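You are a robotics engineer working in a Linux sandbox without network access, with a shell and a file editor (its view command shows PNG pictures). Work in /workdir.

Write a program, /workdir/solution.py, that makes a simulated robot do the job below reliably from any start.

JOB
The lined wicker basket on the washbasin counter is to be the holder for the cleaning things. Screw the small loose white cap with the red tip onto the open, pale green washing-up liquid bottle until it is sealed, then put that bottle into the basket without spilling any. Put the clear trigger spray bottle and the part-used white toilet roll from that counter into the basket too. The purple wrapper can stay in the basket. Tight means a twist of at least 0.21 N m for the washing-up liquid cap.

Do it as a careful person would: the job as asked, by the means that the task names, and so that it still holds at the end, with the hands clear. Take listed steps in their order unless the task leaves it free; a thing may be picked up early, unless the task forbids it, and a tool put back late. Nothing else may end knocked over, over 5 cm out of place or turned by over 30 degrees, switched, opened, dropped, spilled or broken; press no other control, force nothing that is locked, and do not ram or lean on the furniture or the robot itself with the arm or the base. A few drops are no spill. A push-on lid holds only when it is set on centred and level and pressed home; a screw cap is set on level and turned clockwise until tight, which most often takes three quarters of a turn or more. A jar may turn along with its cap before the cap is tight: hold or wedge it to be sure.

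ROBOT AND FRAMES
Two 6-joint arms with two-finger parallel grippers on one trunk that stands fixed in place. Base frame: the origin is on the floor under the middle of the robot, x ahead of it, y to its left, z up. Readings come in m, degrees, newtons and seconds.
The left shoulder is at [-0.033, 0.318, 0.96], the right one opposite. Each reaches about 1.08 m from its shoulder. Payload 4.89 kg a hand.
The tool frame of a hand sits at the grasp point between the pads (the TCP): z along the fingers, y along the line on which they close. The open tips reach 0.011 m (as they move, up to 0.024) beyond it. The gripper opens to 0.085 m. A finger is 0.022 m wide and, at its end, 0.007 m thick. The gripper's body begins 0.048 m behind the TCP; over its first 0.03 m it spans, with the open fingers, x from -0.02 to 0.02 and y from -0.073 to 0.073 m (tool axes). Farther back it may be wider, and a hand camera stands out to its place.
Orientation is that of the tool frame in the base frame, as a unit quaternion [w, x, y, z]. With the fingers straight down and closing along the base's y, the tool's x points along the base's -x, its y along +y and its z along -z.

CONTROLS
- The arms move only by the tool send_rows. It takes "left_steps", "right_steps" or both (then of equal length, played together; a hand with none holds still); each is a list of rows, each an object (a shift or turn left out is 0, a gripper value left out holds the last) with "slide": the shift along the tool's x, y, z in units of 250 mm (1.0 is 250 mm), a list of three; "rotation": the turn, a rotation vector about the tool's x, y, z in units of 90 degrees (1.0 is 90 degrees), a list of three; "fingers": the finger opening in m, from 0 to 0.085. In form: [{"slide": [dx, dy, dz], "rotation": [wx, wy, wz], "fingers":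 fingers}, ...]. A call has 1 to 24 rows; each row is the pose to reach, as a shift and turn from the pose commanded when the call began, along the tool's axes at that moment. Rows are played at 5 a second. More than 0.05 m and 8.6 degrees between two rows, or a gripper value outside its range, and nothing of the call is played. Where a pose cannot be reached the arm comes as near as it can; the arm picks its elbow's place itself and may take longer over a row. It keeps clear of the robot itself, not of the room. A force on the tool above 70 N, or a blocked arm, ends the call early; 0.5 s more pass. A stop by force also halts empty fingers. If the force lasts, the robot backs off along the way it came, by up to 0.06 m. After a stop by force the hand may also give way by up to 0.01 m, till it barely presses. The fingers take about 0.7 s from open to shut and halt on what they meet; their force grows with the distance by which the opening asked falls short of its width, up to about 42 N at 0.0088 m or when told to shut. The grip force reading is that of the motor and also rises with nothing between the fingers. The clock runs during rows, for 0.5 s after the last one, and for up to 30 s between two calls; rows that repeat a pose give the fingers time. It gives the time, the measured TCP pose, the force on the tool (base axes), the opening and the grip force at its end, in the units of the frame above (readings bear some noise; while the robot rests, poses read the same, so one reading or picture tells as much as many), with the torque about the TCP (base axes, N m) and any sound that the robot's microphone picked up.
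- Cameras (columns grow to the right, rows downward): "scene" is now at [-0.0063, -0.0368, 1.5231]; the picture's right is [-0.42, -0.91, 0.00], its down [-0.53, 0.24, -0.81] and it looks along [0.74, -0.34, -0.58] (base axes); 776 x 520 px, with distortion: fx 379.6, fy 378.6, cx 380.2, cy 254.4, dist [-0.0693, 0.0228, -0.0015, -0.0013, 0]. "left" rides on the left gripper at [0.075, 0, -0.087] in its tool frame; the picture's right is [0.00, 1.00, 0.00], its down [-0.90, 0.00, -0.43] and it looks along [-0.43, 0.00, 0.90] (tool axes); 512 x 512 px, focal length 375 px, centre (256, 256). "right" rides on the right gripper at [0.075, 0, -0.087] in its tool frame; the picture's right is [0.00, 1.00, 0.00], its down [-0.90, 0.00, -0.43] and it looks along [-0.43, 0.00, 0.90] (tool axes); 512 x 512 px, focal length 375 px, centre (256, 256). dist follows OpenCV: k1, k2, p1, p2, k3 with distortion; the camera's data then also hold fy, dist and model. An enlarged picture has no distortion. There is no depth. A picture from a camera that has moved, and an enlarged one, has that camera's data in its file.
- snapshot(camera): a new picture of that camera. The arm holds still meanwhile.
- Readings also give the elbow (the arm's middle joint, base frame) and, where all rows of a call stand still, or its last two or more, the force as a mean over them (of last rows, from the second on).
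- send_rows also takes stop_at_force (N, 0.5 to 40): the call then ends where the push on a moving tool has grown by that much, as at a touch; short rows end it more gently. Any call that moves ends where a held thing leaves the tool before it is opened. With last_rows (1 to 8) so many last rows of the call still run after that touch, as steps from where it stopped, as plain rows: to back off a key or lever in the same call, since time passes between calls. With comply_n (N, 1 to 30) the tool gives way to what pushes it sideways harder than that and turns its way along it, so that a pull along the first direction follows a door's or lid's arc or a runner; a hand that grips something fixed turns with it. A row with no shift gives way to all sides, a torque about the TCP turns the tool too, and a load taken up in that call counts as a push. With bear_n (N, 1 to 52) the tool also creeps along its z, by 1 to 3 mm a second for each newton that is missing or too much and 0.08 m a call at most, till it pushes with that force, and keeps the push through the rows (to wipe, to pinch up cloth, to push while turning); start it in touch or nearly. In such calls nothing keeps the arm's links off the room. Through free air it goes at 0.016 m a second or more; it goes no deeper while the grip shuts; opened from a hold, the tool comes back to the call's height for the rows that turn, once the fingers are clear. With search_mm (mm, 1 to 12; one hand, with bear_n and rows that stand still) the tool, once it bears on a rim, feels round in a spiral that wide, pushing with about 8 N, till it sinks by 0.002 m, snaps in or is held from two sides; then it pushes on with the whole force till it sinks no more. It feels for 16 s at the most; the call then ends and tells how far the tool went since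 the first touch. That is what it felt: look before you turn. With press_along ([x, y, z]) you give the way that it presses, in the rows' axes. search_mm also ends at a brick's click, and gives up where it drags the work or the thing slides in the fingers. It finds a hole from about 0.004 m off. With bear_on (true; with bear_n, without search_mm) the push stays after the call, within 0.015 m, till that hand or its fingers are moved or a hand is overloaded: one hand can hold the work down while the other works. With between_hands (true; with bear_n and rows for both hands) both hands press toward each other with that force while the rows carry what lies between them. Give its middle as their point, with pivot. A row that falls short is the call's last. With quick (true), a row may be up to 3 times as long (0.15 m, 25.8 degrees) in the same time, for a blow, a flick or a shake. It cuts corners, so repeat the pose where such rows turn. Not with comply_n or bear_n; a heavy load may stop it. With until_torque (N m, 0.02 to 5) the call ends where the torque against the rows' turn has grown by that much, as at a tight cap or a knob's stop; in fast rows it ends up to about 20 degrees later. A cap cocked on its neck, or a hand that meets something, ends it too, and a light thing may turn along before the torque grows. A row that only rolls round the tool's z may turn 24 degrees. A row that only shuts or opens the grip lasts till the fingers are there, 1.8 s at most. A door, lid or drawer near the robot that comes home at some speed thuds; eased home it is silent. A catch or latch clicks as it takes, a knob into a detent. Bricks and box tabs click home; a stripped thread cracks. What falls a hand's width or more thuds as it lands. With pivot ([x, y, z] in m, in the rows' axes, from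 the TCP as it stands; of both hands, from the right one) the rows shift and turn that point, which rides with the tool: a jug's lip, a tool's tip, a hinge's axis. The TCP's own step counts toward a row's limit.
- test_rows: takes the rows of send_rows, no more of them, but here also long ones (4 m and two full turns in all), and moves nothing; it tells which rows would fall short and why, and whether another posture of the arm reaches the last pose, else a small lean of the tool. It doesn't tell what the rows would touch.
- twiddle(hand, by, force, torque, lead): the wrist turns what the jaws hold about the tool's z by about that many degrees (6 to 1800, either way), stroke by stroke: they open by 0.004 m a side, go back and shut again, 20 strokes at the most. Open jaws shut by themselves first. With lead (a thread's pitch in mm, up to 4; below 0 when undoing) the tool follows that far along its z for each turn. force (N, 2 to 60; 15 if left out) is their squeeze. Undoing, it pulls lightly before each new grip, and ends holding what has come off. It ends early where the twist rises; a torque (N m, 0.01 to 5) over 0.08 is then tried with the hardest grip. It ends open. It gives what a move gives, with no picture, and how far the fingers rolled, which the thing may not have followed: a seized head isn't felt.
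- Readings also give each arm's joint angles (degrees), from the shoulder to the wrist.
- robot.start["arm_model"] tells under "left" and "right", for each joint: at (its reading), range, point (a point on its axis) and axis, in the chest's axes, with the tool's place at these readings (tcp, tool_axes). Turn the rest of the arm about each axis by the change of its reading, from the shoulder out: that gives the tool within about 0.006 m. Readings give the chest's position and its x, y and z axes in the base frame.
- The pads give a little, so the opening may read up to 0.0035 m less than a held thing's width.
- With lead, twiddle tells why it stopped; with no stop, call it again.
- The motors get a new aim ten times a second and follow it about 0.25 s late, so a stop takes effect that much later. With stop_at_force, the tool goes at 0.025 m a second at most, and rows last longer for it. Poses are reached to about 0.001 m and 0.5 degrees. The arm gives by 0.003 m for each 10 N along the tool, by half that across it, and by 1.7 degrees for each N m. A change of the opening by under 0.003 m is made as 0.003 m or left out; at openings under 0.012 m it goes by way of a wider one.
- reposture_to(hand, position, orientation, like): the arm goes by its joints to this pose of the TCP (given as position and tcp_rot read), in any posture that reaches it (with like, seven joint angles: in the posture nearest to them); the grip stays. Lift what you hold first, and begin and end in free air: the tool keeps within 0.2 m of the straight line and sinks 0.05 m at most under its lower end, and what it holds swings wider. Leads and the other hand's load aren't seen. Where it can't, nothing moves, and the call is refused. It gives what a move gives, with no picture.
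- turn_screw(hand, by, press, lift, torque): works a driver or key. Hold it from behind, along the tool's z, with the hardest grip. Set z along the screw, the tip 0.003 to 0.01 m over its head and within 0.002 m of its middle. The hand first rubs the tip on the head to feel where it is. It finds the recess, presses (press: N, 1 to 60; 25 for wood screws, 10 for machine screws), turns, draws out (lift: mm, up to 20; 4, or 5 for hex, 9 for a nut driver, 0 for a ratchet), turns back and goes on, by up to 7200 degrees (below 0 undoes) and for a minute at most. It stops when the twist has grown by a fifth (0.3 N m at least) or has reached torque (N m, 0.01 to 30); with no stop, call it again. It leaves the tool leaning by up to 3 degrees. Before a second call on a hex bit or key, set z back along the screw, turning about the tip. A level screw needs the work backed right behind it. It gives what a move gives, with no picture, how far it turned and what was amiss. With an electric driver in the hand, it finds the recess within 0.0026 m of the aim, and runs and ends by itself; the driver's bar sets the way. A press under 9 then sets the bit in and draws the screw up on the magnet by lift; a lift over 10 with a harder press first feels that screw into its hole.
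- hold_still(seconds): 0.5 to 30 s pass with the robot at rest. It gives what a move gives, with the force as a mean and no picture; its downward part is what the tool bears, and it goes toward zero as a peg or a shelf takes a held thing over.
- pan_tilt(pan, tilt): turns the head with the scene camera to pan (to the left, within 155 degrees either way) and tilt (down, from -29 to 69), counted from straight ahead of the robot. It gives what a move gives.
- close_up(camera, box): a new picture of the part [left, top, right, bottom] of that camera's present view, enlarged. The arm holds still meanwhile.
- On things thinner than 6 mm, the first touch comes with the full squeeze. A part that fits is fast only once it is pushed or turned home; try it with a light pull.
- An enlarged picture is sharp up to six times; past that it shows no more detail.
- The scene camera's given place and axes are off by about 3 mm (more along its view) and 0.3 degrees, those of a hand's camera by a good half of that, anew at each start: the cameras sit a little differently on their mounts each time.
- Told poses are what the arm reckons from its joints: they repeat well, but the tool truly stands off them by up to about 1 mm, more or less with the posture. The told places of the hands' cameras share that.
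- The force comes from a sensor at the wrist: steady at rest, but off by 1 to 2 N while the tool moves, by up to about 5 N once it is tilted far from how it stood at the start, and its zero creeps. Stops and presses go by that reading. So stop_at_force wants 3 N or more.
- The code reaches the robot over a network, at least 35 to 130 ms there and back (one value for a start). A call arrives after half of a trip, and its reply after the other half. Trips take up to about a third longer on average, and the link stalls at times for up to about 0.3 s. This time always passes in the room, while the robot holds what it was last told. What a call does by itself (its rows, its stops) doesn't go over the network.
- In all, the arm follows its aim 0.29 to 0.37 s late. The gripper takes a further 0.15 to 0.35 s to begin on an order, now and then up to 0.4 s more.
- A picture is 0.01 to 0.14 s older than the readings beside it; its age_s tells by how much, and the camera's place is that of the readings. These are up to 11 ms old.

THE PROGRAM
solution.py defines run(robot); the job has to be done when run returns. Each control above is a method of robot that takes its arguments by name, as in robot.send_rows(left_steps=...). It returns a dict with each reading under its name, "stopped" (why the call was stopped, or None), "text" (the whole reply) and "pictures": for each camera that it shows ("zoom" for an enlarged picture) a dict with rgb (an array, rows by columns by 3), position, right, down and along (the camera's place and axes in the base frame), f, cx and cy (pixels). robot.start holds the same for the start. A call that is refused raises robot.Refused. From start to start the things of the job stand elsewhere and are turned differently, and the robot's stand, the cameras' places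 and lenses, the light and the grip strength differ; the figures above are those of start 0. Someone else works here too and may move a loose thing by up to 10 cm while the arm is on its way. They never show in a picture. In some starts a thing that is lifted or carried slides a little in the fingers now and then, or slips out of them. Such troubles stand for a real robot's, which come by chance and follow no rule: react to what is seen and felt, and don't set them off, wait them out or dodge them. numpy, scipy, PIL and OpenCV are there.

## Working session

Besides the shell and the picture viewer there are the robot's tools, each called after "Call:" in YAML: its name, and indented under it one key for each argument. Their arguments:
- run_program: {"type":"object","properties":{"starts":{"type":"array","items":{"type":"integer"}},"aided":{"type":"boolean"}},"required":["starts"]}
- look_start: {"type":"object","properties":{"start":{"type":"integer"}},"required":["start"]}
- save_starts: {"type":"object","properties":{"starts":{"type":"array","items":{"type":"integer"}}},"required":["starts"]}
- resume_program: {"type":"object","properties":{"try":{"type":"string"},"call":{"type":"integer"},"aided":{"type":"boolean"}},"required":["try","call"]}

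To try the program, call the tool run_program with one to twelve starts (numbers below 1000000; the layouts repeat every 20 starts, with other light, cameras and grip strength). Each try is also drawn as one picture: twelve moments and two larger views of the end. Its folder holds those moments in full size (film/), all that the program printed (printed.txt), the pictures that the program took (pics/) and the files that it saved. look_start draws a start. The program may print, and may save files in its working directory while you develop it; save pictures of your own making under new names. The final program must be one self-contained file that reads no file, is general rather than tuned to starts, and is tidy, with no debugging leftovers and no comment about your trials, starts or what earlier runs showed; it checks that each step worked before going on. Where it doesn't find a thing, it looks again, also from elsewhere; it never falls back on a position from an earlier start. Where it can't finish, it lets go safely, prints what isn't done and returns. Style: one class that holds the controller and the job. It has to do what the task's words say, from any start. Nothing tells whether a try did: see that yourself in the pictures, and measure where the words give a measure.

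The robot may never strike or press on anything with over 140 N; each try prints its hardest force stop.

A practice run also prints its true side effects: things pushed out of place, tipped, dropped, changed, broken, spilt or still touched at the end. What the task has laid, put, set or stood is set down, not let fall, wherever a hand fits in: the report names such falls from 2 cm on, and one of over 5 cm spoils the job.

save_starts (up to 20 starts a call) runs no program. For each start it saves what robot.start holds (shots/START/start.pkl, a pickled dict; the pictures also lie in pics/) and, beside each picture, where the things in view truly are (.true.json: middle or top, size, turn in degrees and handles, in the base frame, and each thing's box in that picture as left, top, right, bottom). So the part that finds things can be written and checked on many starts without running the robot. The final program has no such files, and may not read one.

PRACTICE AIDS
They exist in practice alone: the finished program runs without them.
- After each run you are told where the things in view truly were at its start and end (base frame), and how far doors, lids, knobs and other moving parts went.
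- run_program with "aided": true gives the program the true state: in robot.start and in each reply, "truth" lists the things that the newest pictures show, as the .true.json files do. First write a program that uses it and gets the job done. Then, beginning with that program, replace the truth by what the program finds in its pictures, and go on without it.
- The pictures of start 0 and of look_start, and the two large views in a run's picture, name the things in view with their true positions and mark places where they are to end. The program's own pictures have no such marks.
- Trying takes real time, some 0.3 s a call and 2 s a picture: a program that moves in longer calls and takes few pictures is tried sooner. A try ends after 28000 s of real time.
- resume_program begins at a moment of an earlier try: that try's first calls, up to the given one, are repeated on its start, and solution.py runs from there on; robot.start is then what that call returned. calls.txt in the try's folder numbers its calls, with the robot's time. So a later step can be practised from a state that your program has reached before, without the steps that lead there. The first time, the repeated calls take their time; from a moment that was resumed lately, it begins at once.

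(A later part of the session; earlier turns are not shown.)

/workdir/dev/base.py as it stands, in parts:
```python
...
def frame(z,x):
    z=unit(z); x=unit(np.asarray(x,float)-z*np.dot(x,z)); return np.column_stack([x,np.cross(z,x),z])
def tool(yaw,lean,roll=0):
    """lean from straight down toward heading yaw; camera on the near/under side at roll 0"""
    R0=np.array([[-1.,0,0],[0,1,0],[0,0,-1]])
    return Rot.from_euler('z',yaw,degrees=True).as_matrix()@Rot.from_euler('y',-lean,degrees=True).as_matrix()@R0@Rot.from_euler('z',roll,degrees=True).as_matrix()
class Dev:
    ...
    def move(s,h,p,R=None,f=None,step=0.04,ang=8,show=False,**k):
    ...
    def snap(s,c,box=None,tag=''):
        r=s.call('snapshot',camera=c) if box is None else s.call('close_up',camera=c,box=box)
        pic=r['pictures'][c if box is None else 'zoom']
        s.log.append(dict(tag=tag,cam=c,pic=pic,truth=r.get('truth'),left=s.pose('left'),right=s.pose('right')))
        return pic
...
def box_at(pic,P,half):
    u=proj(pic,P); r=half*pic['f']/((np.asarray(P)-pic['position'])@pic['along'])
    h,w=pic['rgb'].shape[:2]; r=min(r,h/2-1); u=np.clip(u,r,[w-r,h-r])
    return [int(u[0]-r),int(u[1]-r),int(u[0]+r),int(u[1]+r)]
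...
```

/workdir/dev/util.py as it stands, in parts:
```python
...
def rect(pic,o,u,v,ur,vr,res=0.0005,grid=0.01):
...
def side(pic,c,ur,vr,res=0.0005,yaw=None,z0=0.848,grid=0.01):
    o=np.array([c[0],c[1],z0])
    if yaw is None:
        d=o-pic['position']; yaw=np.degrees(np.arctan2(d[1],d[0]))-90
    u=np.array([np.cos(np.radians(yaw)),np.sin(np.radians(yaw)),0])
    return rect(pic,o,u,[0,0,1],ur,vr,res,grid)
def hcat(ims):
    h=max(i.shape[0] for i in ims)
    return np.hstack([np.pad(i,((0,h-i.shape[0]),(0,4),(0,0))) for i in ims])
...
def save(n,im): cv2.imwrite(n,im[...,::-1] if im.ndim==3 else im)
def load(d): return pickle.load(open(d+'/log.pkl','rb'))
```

View /workdir/tmp/a.png

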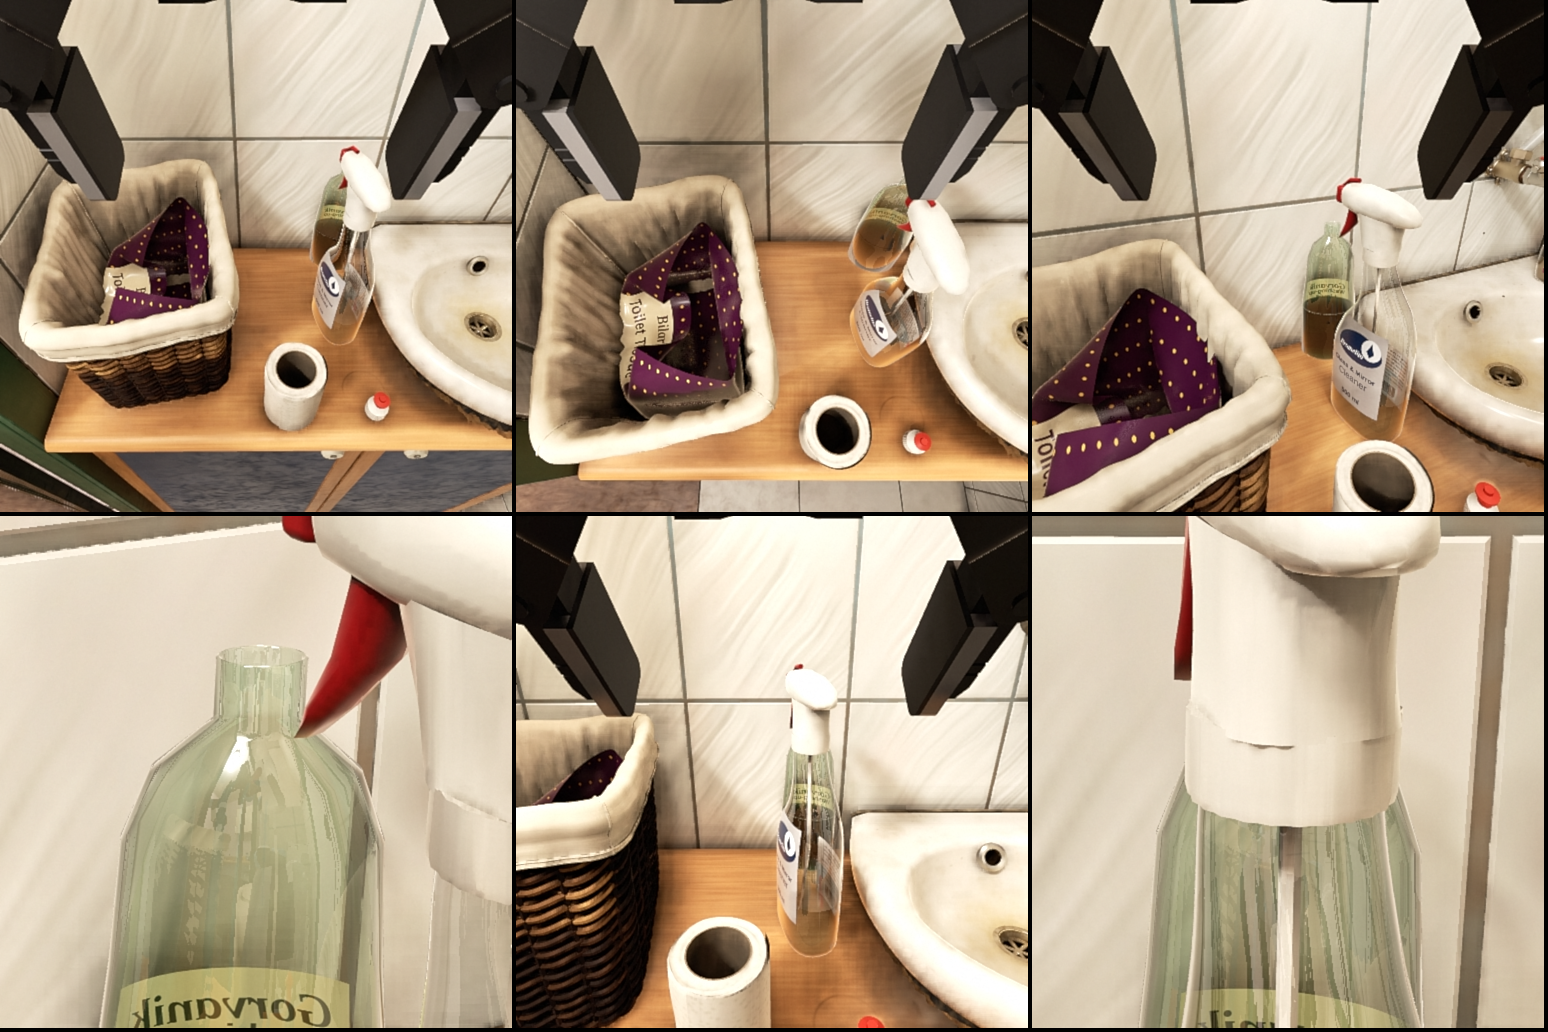

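```bash
cd /workdir && python3 - <<'E'
import json,glob
for f in sorted(glob.glob('shots/3/pics/*.true.json')):
    print(f); print(json.dumps(json.load(open(f)))[:2500])
E
```

```text
shots/3/pics/000_left.true.json
{"time_s": 0.0, "things": [{"name": "washing-up liquid bottle", "centre": [0.817, -0.377, 0.944], "size": [0.07, 0.045, 0.192], "yaw": -130.0, "tilt": 0, "foot_top_z": [0.848, 1.04]}, {"name": "lined wicker basket", "centre": [0.76, -0.189, 0.948], "size": [0.236, 0.192, 0.2], "yaw": -5.0, "tilt": 0, "foot_top_z": [0.848, 1.048], "box": [64, 320, 204, 512]}, {"name": "glass cleaner spray", "centre": [0.753, -0.473, 0.978], "size": [0.105, 0.054, 0.261], "yaw": -8.0, "tilt": 0, "foot_top_z": [0.848, 1.109]}, {"name": "part-used toilet roll", "centre": [0.653, -0.366, 0.896], "size": [0.068, 0.068, 0.097], "yaw": 124.0, "tilt": 0, "foot_top_z": [0.848, 0.945], "box": [0, 304, 53, 384]}, {"name": "dark teal towel", "centre": [0.494, 0.343, 1.288], "corners": [[0.596, 0.29, 1.46], [0.615, 0.321, 1.202], [0.379, 0.387, 1.383], [0.362, 0.341, 1.283]], "top_z": 1.574, "own_corners": [[0.61, 0.317, 0.894], [0.386, 0.372, 0.886], [0.362, 0.341, 1.283], [0.593, 0.292, 1.274]], "lies_open": 0.07, "box": [496, 300, 512, 326]}]}
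shots/3/pics/000_right.true.json
{"time_s": 0.0, "things": [{"name": "washing-up liquid bottle", "centre": [0.817, -0.377, 0.944], "size": [0.07, 0.045, 0.192], "yaw": -130.0, "tilt": 0, "foot_top_z": [0.848, 1.04], "box": [245, 386, 276, 484]}, {"name": "lined wicker basket", "centre": [0.76, -0.189, 0.948], "size": [0.236, 0.192, 0.2], "yaw": -5.0, "tilt": 0, "foot_top_z": [0.848, 1.048], "box": [306, 331, 435, 511]}, {"name": "glass cleaner spray", "centre": [0.753, -0.473, 0.978], "size": [0.105, 0.054, 0.261], "yaw": -8.0, "tilt": 0, "foot_top_z": [0.848, 1.109], "box": [187, 359, 227, 505]}, {"name": "part-used toilet roll", "centre": [0.653, -0.366, 0.896], "size": [0.068, 0.068, 0.097], "yaw": 124.0, "tilt": 0, "foot_top_z": [0.848, 0.945], "box": [248, 318, 287, 381]}, {"name": "dark teal towel", "centre": [0.494, 0.343, 1.288], "corners": [[0.596, 0.29, 1.46], [0.615, 0.321, 1.202], [0.379, 0.387, 1.383], [0.362, 0.341, 1.283]], "top_z": 1.574, "own_corners": [[0.61, 0.317, 0.894], [0.386, 0.372, 0.886], [0.362, 0.341, 1.283], [0.593, 0.292, 1.274]], "lies_open": 0.07}]}
shots/3/pics/000_scene.true.json
{"time_s": 0.0, "things": [{"name": "washing-up liquid bottle", "centre": [0.817, -0.377, 0.944], "size": [0.07, 0.045, 0.192], "yaw": -130.0, "tilt": 0, "foot_top_z": [0.848, 1.04], "box": [358, 145, 381, 206]}, {"name": "lined wicker basket", "centre": [0.76, -0.189, 0.948], "size": [0.236, 0.192, 0.2], "yaw": -5.0, "tilt": 0, "foot_top_z": [0.848, 1.048], "box": [265, 143, 357, 258]}, {"name": "glass cleaner spray", "centre": [0.753, -0.473, 0.978], "size": [0.105, 0.054, 0.261], "yaw": -8.0, "tilt": 0, "foot_top_z": [0.848, 1.109], "box": [396, 123, 421, 212]}, {"name": "part-used toilet roll", "centre": [0.653, -0.366, 0.896], "size": [0.068, 0.068, 0.097],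 "yaw": 124.0, "tilt": 0, "foot_top_z": [0.848, 0.945], "box": [377, 200, 403, 242]}, {"name": "dark teal towel", "centre": [0.494, 0.343, 1.288], "corners": [[0.596, 0.29, 1.46], [0.615, 0.321, 1.202], [0.379, 0.387, 1.383], [0.362, 0.341, 1.283]], "top_z": 1.574, "own_corners": [[0.61, 0.317, 0.894], [0.386, 0.372, 0.886], [0.362, 0.341, 1.283], [0.593, 0.292, 1.274]], "lies_open": 0.07, "box": [-25, 154, 115, 431]}]}
```

```bash
cd /workdir && cat > dev/layouts.py <<'E'
import json,glob,pickle,numpy as np
KEYS=dict(bottle='washing-up liquid bottle',spray='glass cleaner spray',roll='part-used toilet roll',basket='lined wicker basket',trigger='red spray trigger')
def layout(s):
    T={}
    for f in glob.glob(f'/workdir/shots/{s}/pics/*.true.json'):
        for t in json.load(open(f))['things']: T[t['name']]=t
    return {k:T.get(v) for k,v in KEYS.items()}
if __name__=='__main__':
    for s in range(20):
        T=layout(s)
        o=''
        for k,t in T.items():
            o+=' | '+('%.3f %.3f %4.0f'%(t['centre'][0],t['centre'][1],t.get('yaw',0)) if t else ' '*17)
        print('%2d'%s,o)
E
python3 dev/layouts.py
```

```text
 0  | 0.817 -0.377 -130 | 0.769 -0.480    5 | 0.667 -0.372 -179 | 0.707 -0.226 -180 | 0.729 -0.484    0
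 1  | 0.870 -0.422  -88 | 0.775 -0.445 -105 | 0.665 -0.400  137 | 0.707 -0.226  180 |                  
 2  | 0.867 -0.455   71 | 0.758 -0.443 -166 | 0.630 -0.374  -81 | 0.737 -0.201 -169 |                  
 3  | 0.817 -0.377 -130 | 0.753 -0.473   -8 | 0.653 -0.366  124 | 0.760 -0.189   -5 |                  
 4  | 0.792 -0.350   15 | 0.758 -0.443 -166 | 0.648 -0.411 -180 | 0.664 -0.183 -180 |                  
 5  | 0.817 -0.377 -130 | 0.758 -0.443 -166 | 0.626 -0.375   96 | 0.707 -0.226 -180 |                  
 6  | 0.862 -0.453   92 | 0.758 -0.443 -166 | 0.624 -0.398  116 | 0.722 -0.206  -13 |                  
 7  | 0.766 -0.378  176 | 0.789 -0.474  -15 | 0.614 -0.392  -27 | 0.738 -0.228    4 |                  
 8  | 0.817 -0.377 -130 | 0.758 -0.443 -166 | 0.612 -0.383  115 | 0.774 -0.185    3 |                  
 9  | 0.866 -0.428 -163 | 0.758 -0.443 -166 | 0.613 -0.401   27 | 0.707 -0.226  180 |                  
10  | 0.817 -0.377 -130 | 0.758 -0.443 -166 | 0.616 -0.381  -32 | 0.707 -0.226 -180 |                  
11  | 0.839 -0.349  -89 | 0.818 -0.473 -162 | 0.697 -0.465   68 | 0.729 -0.202 -179 |                  
12  | 0.816 -0.377 -130 | 0.758 -0.443 -166 | 0.622 -0.387  -55 | 0.707 -0.226  180 |                  
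13  | 0.816 -0.377 -130 | 0.758 -0.443 -166 | 0.617 -0.401  136 | 0.707 -0.226  180 |                  
14  | 0.864 -0.325  -85 | 0.734 -0.402  -65 | 0.615 -0.385 -116 | 0.707 -0.226  180 |                  
15  | 0.817 -0.377 -130 | 0.758 -0.443 -166 | 0.648 -0.411 -180 | 0.701 -0.202    8 |                  
16  | 0.816 -0.377 -130 | 0.758 -0.443 -166 | 0.626 -0.383 -117 | 0.701 -0.205 -170 |                  
17  | 0.816 -0.377 -130 | 0.758 -0.443 -166 | 0.623 -0.399  -17 | 0.711 -0.200  -89 |                  
18  | 0.816 -0.377 -130 | 0.758 -0.443 -166 | 0.636 -0.404  137 | 0.707 -0.226  180 |                  
19  | 0.863 -0.377   55 | 0.757 -0.478  172 | 0.615 -0.406   39 | 0.707 -0.226  180 |                  
```

```bash
cd /workdir && python3 - <<'E'
import sys; sys.path.insert(0,'dev')
from util import *
ims=[]
for run,idx in (('012_start41',[2,4,6]),('012_start62',[4]),('012_start83',[4,6])):
    L=load('runs/'+run)
    for i in idx:
        l=L[i]; t=[t for t in l['truth'] if 'glass cl' in t['name']][0]
        d=np.array(t['centre'])-l['pic']['position']; h=np.degrees(np.arctan2(d[1],d[0]))
        rel=(h-t['yaw'])%180
        yaw=t['yaw'] if 45<rel<135 else t['yaw']+90
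        print(run,i,t['yaw'],h,rel)
        ims.append(side(l['pic'],t['centre'],(-.065,.065),(-.01,.28),res=.0004,yaw=yaw))
save('tmp/a.png',hcat(ims))
E
```

```text
012_start41 2 -105.0 -35.44876142103012 69.55123857896987
012_start41 4 -105.0 -5.773185567115111 99.2268144328849
012_start41 6 -105.0 22.009077223273202 127.00907722327321
012_start62 4 -166.0 -5.926432381785274 160.07356761821472
012_start83 4 -8.0 -11.461126877234527 176.53887312276547
012_start83 6 -8.0 18.336446147166242 26.336446147166242
```

View /workdir/tmp/a.png

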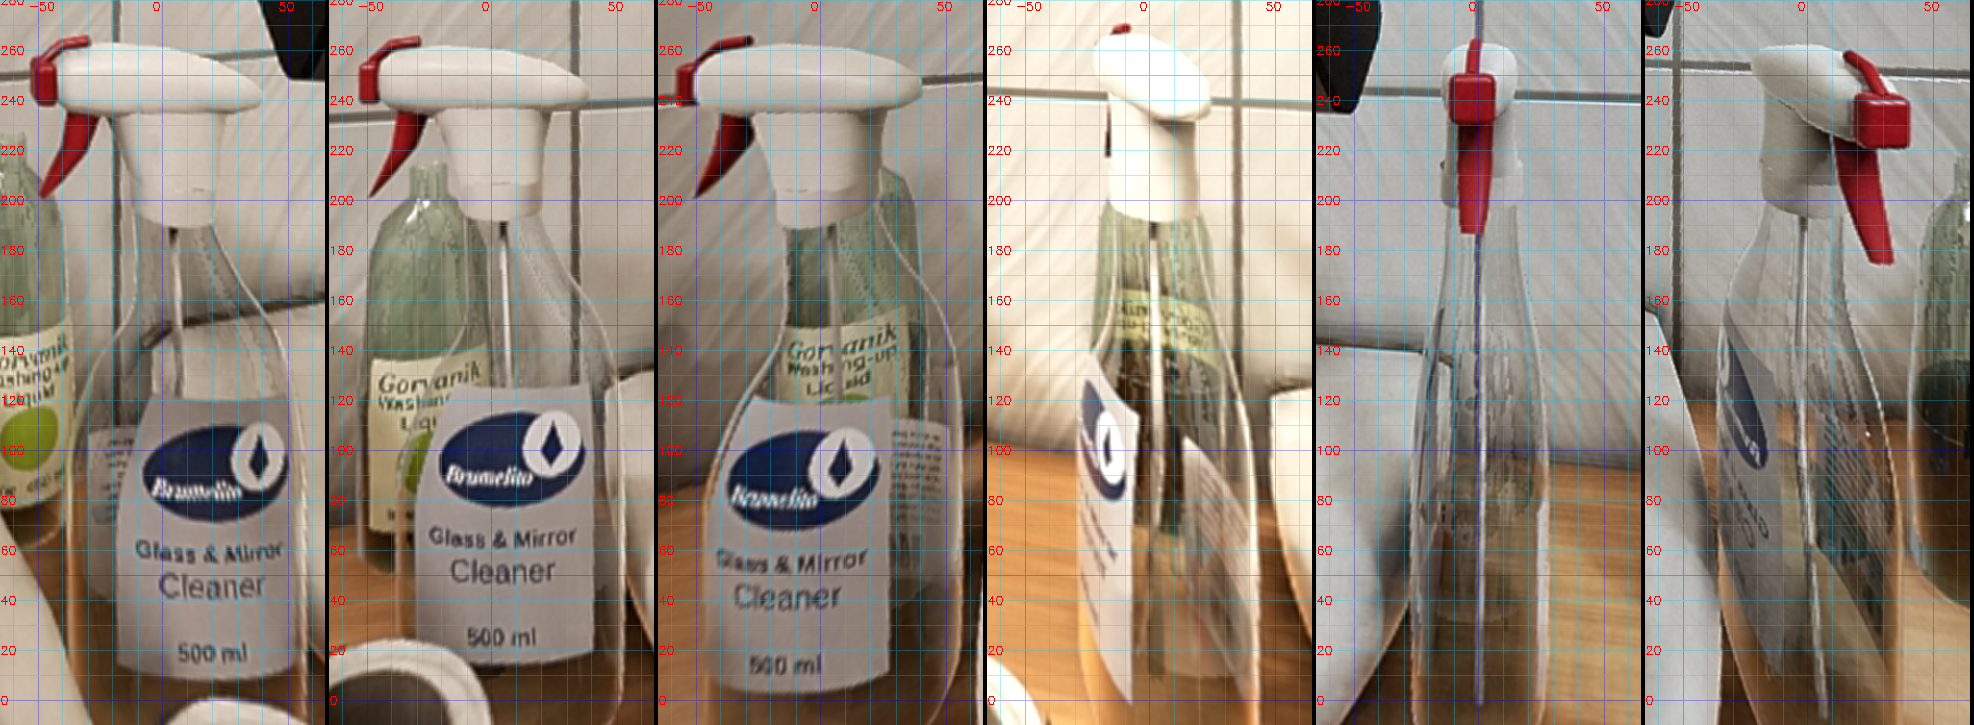

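```bash
cd /workdir && python3 - <<'E'
import sys; sys.path.insert(0,'dev')
from util import *
L=load('runs/012_start83')
a=rect(L[6]['pic'],[0,0,.905],[0,-1,0],[1,0,0],(.44,.92),(.55,.92),res=.0007,grid=.02)
l=L[1]; t=[t for t in l['truth'] if 'basket' in t['name']][0]; y=np.radians(t['yaw']); print(t)
u=np.array([np.cos(y),np.sin(y),0]); v=np.array([-np.sin(y),np.cos(y),0])
b=rect(l['pic'],[t['centre'][0],t['centre'][1],1.043],-v,u,(-.13,.13),(-.14,.14),res=.0005)
l=L[0]
c=rect(l['pic'],[t['centre'][0],t['centre'][1],1.043],-v,u,(-.13,.13),(-.14,.14),res=.0005)
save('tmp/a.png',hcat([a,b,c]))
E
```

```text
{'name': 'lined wicker basket', 'centre': [0.76, -0.189, 0.948], 'size': [0.236, 0.192, 0.2], 'yaw': -5.0, 'tilt': 0, 'foot_top_z': [0.848, 1.048]}
```

View /workdir/tmp/a.png

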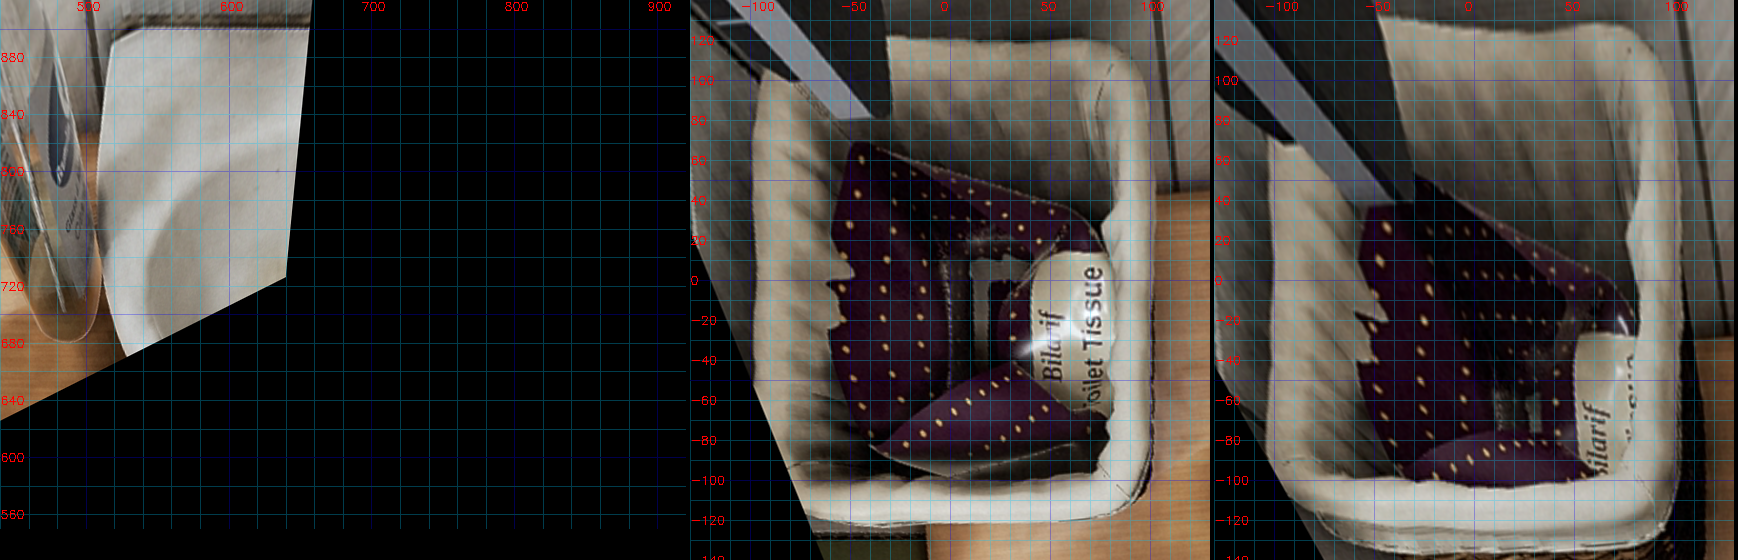

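```bash
mkdir -p /workdir/src && cd /workdir && cat > src/a_head.py <<'E'
"""Seals the washing-up liquid bottle and stows it, the spray bottle and the toilet roll in the basket.

The right hand does the work and its camera does the seeing.  A pose of that hand is
(x, y, z, heading, lean): the fingers lean from straight down toward the heading, in degrees.
The place of an upright thing is (x, y, z of its foot, yaw).
"""
import itertools

import cv2
import numpy as np
from scipy.sparse.csgraph import shortest_path
from scipy.spatial import cKDTree
from scipy.spatial.transform import Rotation

# The built-in furniture, as boxes (x from, x to, y from, y to, z from, z to).
COUNTER = 0.848
FURNITURE = np.array([
    (0.572, 1.2, -1.2, 0.0, 0.0, COUNTER),      # counter
    (0.897, 1.2, -1.2, 0.6, 0.0, 2.5),          # back wall
    (0.560, 1.2, -0.078, 0.6, 0.0, 2.5),        # left wall and door frame
    (0.250, 1.2, -1.2, -0.80, 0.0, 2.5),        # right wall and pull cord
    (0.730, 1.2, -1.2, -0.508, 0.0, 0.912),     # basin
    (0.680, 1.2, -1.2, -0.520, 0.0, 0.912),
    (0.640, 1.2, -1.2, -0.545, 0.0, 0.912),
    (0.585, 1.2, -1.2, -0.590, 0.0, 0.912),
    (0.710, 1.2, -1.2, -0.640, 0.0, 1.30),      # taps
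    (0.750, 1.2, -1.2, 0.0, 1.57, 2.5),         # wall rack
    (0.100, 0.42, -0.03, 0.6, 1.0, 1.7),        # the parked left hand
])

# Each thing is a list of parts; a part is a squareness (2 is an ellipse) and a stack of
# rings (height, centre along x, half length, half width), in the thing's own axes.
SHAPES = {
    "cap": [
        (2, [(0, 0, .0126, .0126), (.0155, 0, .0126, .0126), (.024, 0, .0065, .0065), (.031, 0, .0065, .0065)]),
        (2, [(.032, 0, .0095, .0095), (.035, 0, .0095, .0095), (.039, 0, .0035, .0035), (.039, 0, 0, 0)]),
    ],
    "bottle": [
        (2, [(0, 0, .034, .0215), (.08, 0, .035, .0225), (.152, 0, .029, .019), (.167, 0, .023, .016),
             (.179, 0, .0097, .0097), (.1925, 0, .0097, .0097)]),
    ],
    "spray": [
        (2.4, [(0, .006, .044, .025), (.02, .006, .046, .027), (.1, .007, .045, .027), (.13, .013, .038, .024),
               (.15, .016, .028, .02), (.17, .011, .023, .017), (.196, .006, .015, .015)]),
        (2, [(.196, .005, .0165, .0165), (.21, .005, .0165, .0165), (.236, .001, .022, .015)]),
        (2.6, [(.236, -.002, .038, .012), (.242, -.002, .042, .0145), (.25, -.005, .04, .0145),
               (.257, -.012, .03, .011), (.261, -.02, .012, .005), (.261, -.02, 0, 0)]),
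        (4, [(.239, -.047, .005, .009), (.256, -.047, .005, .009), (.257, -.046, .003, .003),
             (.264, -.034, .007, .003)]),
        (2, [(.202, -.046, .002, .004), (.22, -.036, .005, .006), (.236, -.031, .007, .007)]),
    ],
    "roll": [
        (2, [(0, 0, .034, .034), (.097, 0, .034, .034), (.097, 0, .0215, .0215)]),
    ],
    "basket": [
        (12, [(0, 0, .102, .076), (.16, 0, .113, .091), (.165, 0, .119, .096), (.192, 0, .119, .096),
              (.2, 0, .111, .088), (.192, 0, .103, .079), (.011, 0, .093, .071)]),
    ],
}
NECK_TOP = 0.1925       # of the open bottle, above its foot
CAP_SET = 0.182         # foot of the cap when it is set on the neck
CAP_HOME = 0.1795       # and when it is screwed home
BASKET_FLOOR = 0.011
BASKET_RIM = 0.2

# How each thing is held: the point between the pads (along x, height), how far the finger
# tips go past it, the thing's width there and the opening for getting round it.
HOLDS = {
    "cap": (0, .009, .008, .025, .045),
    "neck": (0, .1875, .005, .0194, .036),
    "bottle": (0, CAP_HOME + .009, .007, .025, .04),
    "spray": (.004, .248, .012, .029, .05),
    "roll": (0, .089, .008, .068, .083),
}

ARM_BASE = np.array([0.06, -0.42, 0.96])
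CAMERA = np.array([0.075, 0.0, -0.087])     # in the tool frame
CAMERA_TILT = 25.46                         # between its view and the fingers
UP = np.array([0.0, 0.0, 1.0, 0.0, 0.0])


def wrap(angle, period=360):
    return (angle + period / 2) % period - period / 2


def spin(yaw):
    c, s = np.cos(np.radians(yaw)), np.sin(np.radians(yaw))
    return np.array([[c, -s, 0], [s, c, 0], [0, 0, 1]])


def tool_axes(poses):
    """The rotation matrices of one pose or of many."""
    heading, lean = np.radians(poses[..., 3]), np.radians(poses[..., 4])
    y = np.stack([-np.sin(heading), np.cos(heading), 0 * heading], -1)
    z = np.stack([np.sin(lean) * np.cos(heading), np.sin(lean) * np.sin(heading), -np.cos(lean)], -1)
    return np.stack([np.cross(y, z), y, z], -1)


def between(start, end, step, turn):
    """Poses from start to end, both included, at most step metres and turn degrees apart."""
    change = end - start
    count = max(np.linalg.norm(change[:3]) / step, np.linalg.norm(change[3:]) / turn, 1)
    return np.linspace(start, end, int(np.ceil(count)) + 1)


def outline(part, around):
    """The rings of a part as points, indexed by ring, then by the way round it."""
    squareness, rings = part
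    angle = np.linspace(0, 2 * np.pi, around, endpoint=False)
    c, s = np.cos(angle), np.sin(angle)
    scale = (np.abs(c) ** squareness + np.abs(s) ** squareness) ** (-1 / squareness)
    return np.array([np.stack([x + a * c * scale, b * s * scale, z + 0 * c], -1) for z, x, a, b in rings])


def skin(parts, spacing):
    """Points all over the surface of a thing."""
    points = []
    for part in parts:
        rings = outline(part, max(8, int(7 * max(ring[2] for ring in part[1]) / spacing)))
        for low, high in zip(rings, rings[1:]):
            count = int(np.linalg.norm(high - low, axis=1).max() / spacing) + 1
            points.append(np.linspace(low, high, count, endpoint=False).reshape(-1, 3))
        points.append(rings[-1])
    return np.vstack(points)


def finger_reach(opening):
    """How far the finger tips stand out past the TCP."""
    return np.sqrt(0.0572 ** 2 - (0.0371 - (0.085 - opening) / 2) ** 2) - 0.0325


def hand_balls(opening):
    """The gripper and its camera as balls (x, y, z, radius) in the tool frame."""
    tip, half = finger_reach(opening), opening / 2
    swing = np.radians(46 * (0.085 - opening) / 0.085 - 7)
    knuckle = (half + .0257, tip - .051)
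    joint = (.0306 + .0317 * np.cos(swing), .0317 * np.sin(swing) - .0836)
    links = [((half + .0035, tip - .0035), (half + .0035, tip - .034), .0035, (-.0075, 0, .0075)),
             ((half + .008, tip - .03), knuckle, .007, (-.0065, .0065)),
             (knuckle, joint, .007, (-.0065, .0065)),
             (joint, (.0306, -.0836), .008, (-.0065, .0065)),
             ((half + .008, tip - .048), (.0127, -.0775), .007, (-.013, .013))]
    balls = [(x, side * y, z, radius) for start, end, radius, rows in links
             for y, z in np.linspace(start, end, 5) for x in rows for side in (-1, 1)]
    balls += [(.025 * np.cos(a), .025 * np.sin(a), -.094, .013) for a in np.arange(8) * np.pi / 4]
    balls += [(0, 0, -.068, .02)] + [(0, 0, z, .04) for z in np.linspace(-.125, -.25, 6)]
    balls += [(-.042, y, z, .013) for y in (-.004, .004) for z in (-.086, -.113)]
    balls += [(.082 + x, y, z - .096, .009) for x in (-.009, .009) for y in (-.007, .007) for z in (-.013, .013)]
    balls += [(x, 0, -.115, .01) for x in (.045, .06)]
    return np.array(balls)


def arm_balls(poses):
    """The wrist and forearm as balls for each pose, and whether the arm can take that pose."""
    axes = tool_axes(poses)
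    along = axes[:, :, 2]
    wrist = poses[:, :3] - 0.242 * along - ARM_BASE
    pan = np.arctan2(wrist[:, 1], wrist[:, 0]) - np.arcsin(0.134 / np.hypot(*wrist[:, :2].T).clip(0.14))
    out = np.stack([np.cos(pan), np.sin(pan), 0 * pan], -1)
    side = np.cross((0, 0, 1), out)
    link = np.cross(along, side)
    link /= np.linalg.norm(link, axis=1, keepdims=True)
    knee = wrist - 0.1 * link
    radial, height = (knee * out).sum(1), knee[:, 2]
    span = np.hypot(radial, height)
    rise = np.arctan2(height, radial) + np.arccos(((span ** 2 + 0.425 ** 2 - 0.392 ** 2) / (0.85 * span)).clip(-1, 1))
    elbow = 0.425 * (np.cos(rise)[:, None] * out + np.outer(np.sin(rise), (0, 0, 1))) + 0.007 * side
    fore = knee - 0.127 * side
    centres = np.concatenate([np.linspace(wrist + 0.1 * (wrist - knee), knee, 4), np.linspace(knee, fore, 4)[1:],
                              np.linspace(fore, elbow, 10)]).swapaxes(0, 1) + ARM_BASE
    radii = np.r_[np.full(7, 0.046), np.full(10, 0.054)]
    able = (span < 0.806) & (span > 0.25) & (np.abs(poses[:, 3]) < 180) & (-(link * axes[:, :, 0]).sum(1) > -0.97)
    return centres, radii, able


E
cat > src/c_plan.py <<'E'
    # ------------------------------------------------------------------ planning

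    def parts(self, name):
        parts = list(SHAPES[name])
        if name == "bottle" and self.capped:
            parts += [(form, [(z + CAP_HOME, x, a, b) for z, x, a, b in rings]) for form, rings in SHAPES["cap"]]
        return parts

    def obstacles(self, *without, **places):
        """The surfaces of the things, where they are believed to be or at the given places."""
        clouds = [skin(self.parts(name), 0.004) @ spin(place[3]).T + place[:3]
                  for name, place in {**self.places, **places}.items() if name not in without]
        return cKDTree(np.vstack(clouds + [[(0, 0, -1)]]))

    def load(self, name, place, pose):
        """A held thing as balls in the tool frame, less the foot that it may stand on."""
        points = skin(self.parts(name), 0.012)
        points = points[points[:, 2] > 0.008] @ spin(place[3]).T + place[:3]
        return np.column_stack([(points - pose[:3]) @ tool_axes(pose), np.zeros(len(points))])

    @staticmethod
    def room_at(points, radii, obstacles):
        """The free room round balls, counted up to AMPLE."""
        flat, radii = points.reshape(-1, 3), np.broadcast_to(radii, points.shape[:-1]).ravel()
        room = np.full(len(flat), np.inf)
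        for box in FURNITURE:
            out = np.maximum(box[0::2] - flat, flat - box[1::2])
            room = np.minimum(room, np.linalg.norm(out.clip(0), axis=1) + out.max(1).clip(None, 0))
        for group, radius in ((radii <= 0.02, 0.02), (radii > 0.02, 0.055)):
            near = obstacles.query(flat[group], distance_upper_bound=radius + AMPLE)[0]
            room[group] = np.minimum(room[group], near)
        return (room - radii).clip(None, AMPLE).reshape(points.shape[:-1])

    def clearance(self, poses, balls, obstacles):
        """The least room round the arm and the balls on the tool, per pose; -1 where out of reach."""
        poses = np.atleast_2d(poses)
        centres, radii, able = arm_balls(poses)
        room = np.full(len(poses), -1.0)
        if able.any():
            carried = balls[:, :3] @ tool_axes(poses[able]).swapaxes(1, 2) + poses[able, None, :3]
            room[able] = self.room_at(np.concatenate([carried, centres[able]], 1),
                                      np.r_[balls[:, 3], radii], obstacles).min(1)
        return room

    def route(self, start, goal, balls, obstacles, vias=None):
        """Corner poses of a short, roomy way from start to goal, or None."""
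        if vias is None:
            vias = [end + rise * UP - back * np.r_[tool_axes(end)[:, 2], 0, 0] for end in (start, goal)
                    for rise, back in ((0.06, 0), (0.15, 0), (0.24, 0), (0.3, 0), (0, 0.08))]
            vias += [np.r_[0.5, -0.38, height, end[3:]] for end in (start, goal) for height in (1.2, 1.36)]
        nodes = np.array([start, goal] + list(vias))
        room = self.clearance(nodes, balls, obstacles)
        least = min(room[0], room[1], SNUG) - 0.0015
        nodes = nodes[room >= least]
        pairs = list(itertools.combinations(range(len(nodes)), 2))
        cost = np.zeros((len(nodes), len(nodes)))
        for i, j in pairs:
            cost[i, j] = 0.02 + np.linalg.norm((nodes[i] - nodes[j]) * (1, 1, 1, 0.002, 0.002))
        unchecked = set(pairs)
        while True:
            lengths, before = shortest_path(cost, directed=False, indices=1, return_predecessors=True)
            if np.isinf(lengths[0]):
                return None
            way = [0]
            while way[-1] != 1:
                way.append(before[way[-1]])
            fresh = unchecked & {(min(pair), max(pair)) for pair in zip(way, way[1:])}
            if not fresh:
                return nodes[way]
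            unchecked -= fresh
            for i, j in fresh:
                room = self.clearance(between(nodes[i], nodes[j], 0.008, 4), balls, obstacles)
                crowding = ((1 - room / AMPLE) ** 2).sum()
                cost[i, j] = cost[i, j] + 0.1 * crowding if room.min() >= least else 0

    @staticmethod
    def hold_pose(hold, place, heading, lean):
        """The pose in which the hand holds a thing that stands at a place."""
        along, height, past, width, _ = HOLDS[hold]
        pose = np.r_[place[:3] + spin(place[3]) @ (along, 0, height), heading, lean]
        pose[:3] += (past - finger_reach(width)) * tool_axes(pose)[:, 2]
        return pose

    @staticmethod
    def backed(poses, distance):
        """Poses drawn back along the fingers."""
        poses = np.array(poses)
        poses[..., :3] -= distance * tool_axes(poses)[..., 2]
        return poses

    def grasp_room(self, hold, poses, obstacles):
        """The least room round the hand as it comes onto a thing and shuts, per pose."""
        width, opening = HOLDS[hold][3:]
        room = self.clearance(poses, hand_balls(width), obstacles)
        for back in (0, STAND_OFF / 2, STAND_OFF):
            good = room > 0
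            room[good] = np.minimum(room[good], self.clearance(self.backed(poses[good], back), hand_balls(opening),
                                                               obstacles))
        return room

    def grasps(self, name, hold, leans):
        """Poses in which a thing can be taken where it stands, and the room that each has."""
        place = self.places[name]
        headings = wrap(place[3] + np.array([0, 180])) if hold == "spray" else np.arange(-160, 161, 10)
        poses = np.array([self.hold_pose(hold, place, heading, lean) for heading in headings for lean in leans])
        room = self.grasp_room(hold, poses, self.obstacles(name))
        return poses[room > TIGHT], room[room > TIGHT]

    def screwing_arc(self, place, obstacles):
        """The best clear range of headings for turning the cap on a bottle at a place: (room, from, to)."""
        headings = np.arange(-160, 161, 10)
        seat = place + (0, 0, CAP_HOME - 0.003, 0)
        poses = np.array([self.hold_pose("cap", seat, heading, 0) for heading in headings])
        balls = hand_balls(REGRIP)
        room = np.minimum(self.clearance(poses, balls, obstacles), self.clearance(poses + 0.03 * UP, balls, obstacles))
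        arcs = [(room[i:i + n + 1].min(), headings[i + n], headings[i])
                for n in range(5, 10) for i in range(len(headings) - n)]
        return max(arcs, key=lambda arc: min(arc[0], 0.012) + 6e-5 * (arc[1] - arc[2]) - 2e-6 * abs(arc[1] + arc[2]))

    def free_spots(self, name, yaws):
        """Places on the counter where a thing would stand clear of the others, nearest first."""
        here = self.places[name]
        points, obstacles = skin(self.parts(name), 0.012), self.obstacles(name)
        points = points[points[:, 2] > AMPLE]
        spots = np.array([(x, y, COUNTER, yaw) for x in np.arange(0.62, 0.87, 0.015)
                          for y in np.arange(-0.5, -0.1, 0.015) for yaw in yaws])
        for spot in sorted(spots, key=lambda spot: np.linalg.norm(spot[:2] - here[:2])):
            offset = (spot[:3] - self.places["basket"][:3]) @ spin(self.places["basket"][3])
            if abs(offset[0]) > 0.1 or abs(offset[1]) > 0.08:
                if self.room_at(points @ spin(spot[3]).T + spot[:3], 0, obstacles).min() > 0.012:
                    yield spot

    def shift_plan(self, name, hold, spot):
        """A grasp and a way to slide a thing just above the counter to a spot, or None."""
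        poses, room = self.grasps(name, hold, (0, 15, 30, 45, 55))
        if not len(poses):
            return None
        obstacles, here = self.obstacles(name), self.places[name]
        shift = np.r_[spot[:2] - here[:2], 0, 0, 0]
        room = np.minimum(room, self.grasp_room(hold, poses + shift, obstacles))
        merit = room.clip(None, 0.014) - 5e-5 * poses[:, 4] - 1e-5 * np.abs(poses[:, 3])
        for i in [i for i in np.argsort(-merit)[:6] if room[i] > TIGHT]:
            start = poses[i] + SKIM * UP
            vias = [start + share * shift + (dx, dy, 0, 0, 0) for share in (0.2, 0.8)
                    for dx in (-0.03, 0, 0.03) for dy in (-0.03, 0, 0.03)]
            balls = np.vstack([hand_balls(HOLDS[hold][3]), self.load(name, here, poses[i])])
            way = self.route(start, start + shift, balls, obstacles, vias)
            if way is not None:
                return poses[i], way
        return None

    def berths(self, name):
        """Places in the basket for a thing, with the room round each.  The bottles go side by side
        into the end far from the arm, which leaves the near end open for the hand with the roll."""
        basket = self.places["basket"]
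        yaw = wrap(basket[3], 180)
        wish = {"bottle": (.045, .036), "spray": (.036, -.03), "roll": (-.045, .008)}[name]
        spread = (-.012, -.006, 0, .006, .012) if name == "roll" else (-.006, 0, .006)
        turns = (0,) if name == "roll" else (0, 180)
        places = np.array([np.r_[basket[:3] + spin(yaw) @ (wish[0] + du, wish[1] + dv, BASKET_FLOOR), yaw + turn]
                           for du in spread for dv in spread for turn in turns])
        if name == "spray":
            places[:, :3] -= [spin(place[3]) @ (0.006, 0, 0) for place in places]
        points, obstacles = skin(self.parts(name), 0.012), self.obstacles(name)
        points = points[points[:, 2] > 0.012]
        return places, np.array([self.room_at(points @ spin(place[3]).T + place[:3], 0, obstacles).min()
                                 for place in places])

    def deliveries(self, name, grasp, berths):
        """The poses that set a thing, taken at a grasp, into berths; and which berth each belongs to."""
        here = self.places[name]
        offset = (grasp[:3] - here[:3]) @ spin(here[3])
        for i, berth in enumerate(berths):
            yaws = here[3] - grasp[3] + np.arange(-150, 151, 15) if name == "roll" else berth[3] + np.array([-6, 0, 6])
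            for yaw in yaws:
                yield np.r_[berth[:3] + spin(yaw) @ offset, wrap(grasp[3] + yaw - here[3]), grasp[4]], i
E
echo
```

```text
(no output)
```

```bash
cd /workdir && head -20 runs/005_start3/calls.txt | cut -c1-200; head -12 runs/005_start3/printed.txt | cut -c1-250; python3 - <<'E'
import pickle,glob,numpy as np
for s in list(range(20)):
    d=pickle.load(open(f'/workdir/shots/{s}/start.pkl','rb'))
    print(s,np.round(d['left_position'],2),np.round(d['left_tcp_rot'],2),np.round(d['right_position'],2),np.round(d['right_tcp_rot'],2),d['head pan, tilt'])
E
```

```text
1 2.5 s send_rows
2 4.3 s send_rows
3 4.3 s snapshot
4 5.4 s send_rows
5 5.4 s snapshot
6 7.3 s send_rows
7 7.3 s snapshot
8 8.4 s send_rows
9 8.4 s snapshot
10 10.3 s send_rows
11 12.3 s send_rows
12 12.3 s snapshot
13 13.8 s send_rows
14 13.8 s snapshot
15 13.9 s snapshot
16 13.9 s close_up
17 16.2 s send_rows
18 16.3 s close_up
19 17.9 s send_rows
20 19.6 s send_rows
down t 5.4 p [ 0.6202 -0.4806  0.874 ] yaw 0.0 F [-0.3, 0.0, -0.2] M [-0.01, -0.03, 0.02] w 0.0451 0.1 | None | []
grip t 7.3 p [ 0.6203 -0.4807  0.875 ] yaw 0.0 F [-0.1, -0.2, -0.2] M [0.04, 0.0, 0.02] w 0.0249 31.0 | None | []
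lift t 8.4 p [ 0.6203 -0.4805  0.9493] yaw -0.0 F [-0.2, 0.0, -0.7] M [0.01, -0.03, 0.01] w 0.0249 30.8 | None | []
above t 13.8 p [ 0.8166 -0.3767  1.0745] yaw 30.1 F [-0.4, -0.4, -0.4] M [0.07, -0.09, 0.03] w 0.0249 30.7 | None | []
send_rows STOPPED stopped in row 9 (right hand): the force on the tool changed by as much as was asked; the commanded pose now lies on the row's line, as far along as the tool got
  short by 0.017 at [ 0.817 -0.377  1.04 ]
touch t 16.2 p [ 0.8163 -0.3769  1.057 ] yaw 30.0 F [-0.1, -0.1, 0.6] M [0.03, 0.04, 0.01] w 0.0249 30.8 | stopped in row 9 (right hand): the force on the tool changed by as much as was asked; the commanded pose now lies on the row's line, as far alo
turn0 t 17.9 p [ 0.8167 -0.3769  1.0568] yaw 10.0 F [-1.7, 0.2, 9.2] M [0.03, 0.18, 0.03] w 0.0249 31.1 | None | []
turn1 t 19.6 p [ 0.8166 -0.377   1.0566] yaw -10.0 F [-2.1, 0.2, 9.3] M [0.06, 0.14, 0.06] w 0.0249 31.1 | None | []
turn2 t 21.2 p [ 0.8166 -0.3769  1.0566] yaw -29.9 F [-2.1, 0.4, 10.8] M [0.05, 0.15, 0.04] w 0.0249 30.8 | None | []
     {'name': 'washing-up liquid bottle', 'centre': [0.816, -0.377, 0.944], 'yaw': -131.0, 'tilt': 0, 'foot_top_z': [0.848, 1.04]}
     {'name': 'washing-up liquid cap', 'centre': [0.816, -0.377, 1.049], 'yaw': 150.0, 'tilt': 0, 'foot_top_z': [1.03, 1.069]}
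0 [ 0.38 -0.05  1.3 ] [0. 0. 1. 0.] [ 0.4  -0.4   1.28] [0. 0. 1. 0.] [-24.8, 35.5]
1 [ 0.39 -0.01  1.24] [ 0.  0.  1. -0.] [ 0.33 -0.5   1.3 ] [ 0.  0.  1. -0.] [-27.0, 40.0]
2 [ 0.39 -0.05  1.24] [0. 0. 1. 0.] [ 0.31 -0.47  1.29] [ 0.  0.  1. -0.] [-20.6, 40.4]
3 [ 0.39 -0.02  1.24] [0. 0. 1. 0.] [ 0.28 -0.39  1.36] [0. 0. 1. 0.] [-24.7, 44.8]
4 [0.39 0.   1.24] [ 0.  0.  1. -0.] [ 0.36 -0.43  1.27] [0. 0. 1. 0.] [-26.5, 42.1]
5 [ 0.39 -0.05  1.24] [0. 0. 1. 0.] [ 0.3  -0.37  1.33] [0. 0. 1. 0.] [-32.6, 41.0]
6 [ 0.39 -0.01  1.24] [0. 0. 1. 0.] [ 0.26 -0.39  1.35] [0. 0. 1. 0.] [-14.3, 42.8]
7 [ 0.39 -0.03  1.24] [0. 0. 1. 0.] [ 0.3  -0.37  1.34] [0. 0. 1. 0.] [-13.7, 37.0]
8 [0.39 0.01 1.29] [0. 0. 1. 0.] [ 0.39 -0.4   1.3 ] [ 0. -0.  1.  0.] [-25.2, 43.3]
9 [ 0.38 -0.07  1.29] [0. 0. 1. 0.] [ 0.41 -0.63  1.28] [ 0.  0.  1. -0.] [-19.2, 29.0]
10 [ 0.38 -0.06  1.24] [0. 0. 1. 0.] [ 0.43 -0.61  1.27] [0. 0. 1. 0.] [-28.7, 37.1]
11 [ 0.39 -0.04  1.24] [0. 0. 1. 0.] [ 0.29 -0.38  1.33] [0. 0. 1. 0.] [-20.8, 30.6]
12 [0.39 0.   1.26] [0. 0. 1. 0.] [ 0.32 -0.35  1.36] [0. 0. 1. 0.] [-31.1, 30.5]
13 [ 0.39 -0.03  1.24] [0. 0. 1. 0.] [ 0.3  -0.37  1.36] [-0.  0.  1.  0.] [-29.0, 28.7]
14 [ 0.39 -0.04  1.24] [0. 0. 1. 0.] [ 0.34 -0.33  1.32] [ 0.  0.  1. -0.] [-16.9, 28.5]
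15 [ 0.39 -0.01  1.24] [0. 0. 1. 0.] [ 0.37 -0.53  1.31] [ 0.  0.  1. -0.] [-8.7, 39.1]
16 [ 0.39 -0.02  1.24] [0. 0. 1. 0.] [ 0.34 -0.45  1.33] [0. 0. 1. 0.] [-12.8, 35.7]
17 [ 0.39 -0.    1.28] [0. 0. 1. 0.] [ 0.33 -0.34  1.33] [ 0.  0.  1. -0.] [-21.2, 33.9]
18 [0.39 0.   1.24] [-0.  0.  1. -0.] [ 0.32 -0.34  1.34] [0. 0. 1. 0.] [-27.5, 45.6]
19 [ 0.39 -0.03  1.29] [-0.  0.  1.  0.] [ 0.32 -0.35  1.36] [-0.  0.  1.  0.] [-28.7, 31.5]
```

```bash
cd /workdir && cat dev/base.py > solution.py && cat >> solution.py <<'E'
def run(robot):
    np.set_printoptions(precision=4,suppress=True)
    d=Dev(robot)
    R=tool(30,0)
    c=np.array([0.8168,-0.377])
    d.move('right',[*c,1.095],R); 
    pic=d.snap('right',tag='hover'); d.snap('right',box_at(pic,[*c,1.05],.035),tag='hoverzoom')
    for off in [(0,0),(.0015,0),(-.0015,0),(0,.002),(0,-.002),(.003,0),(-.003,0),(0,.004),(0,-.004),(.006,0),(-.008,0)]:
        p=np.r_[c+off,1.074]
        d.move('right',p,R); d.move('right',p,R)
        p0=d.pose('right')[0]
        d.move('right',np.r_[p[:2],1.048],R,step=.002,stop_at_force=3)
        r=d.last
        pic=d.snap('right',box_at(d.log[0]['pic'],[*c,1.07],.035),tag='touch'); b=[t for t in d.log[-1]['truth'] if 'washing' in t['name']]
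        print(off,(d.pose('right')[0]-np.r_[c,1.057])*1000,r['right_ft_force'],r['right_moment'],[(t['centre'],t['tilt']) for t in b])
        d.move('right',p,R)
    d.save()
E
```

```text
(no output)
```

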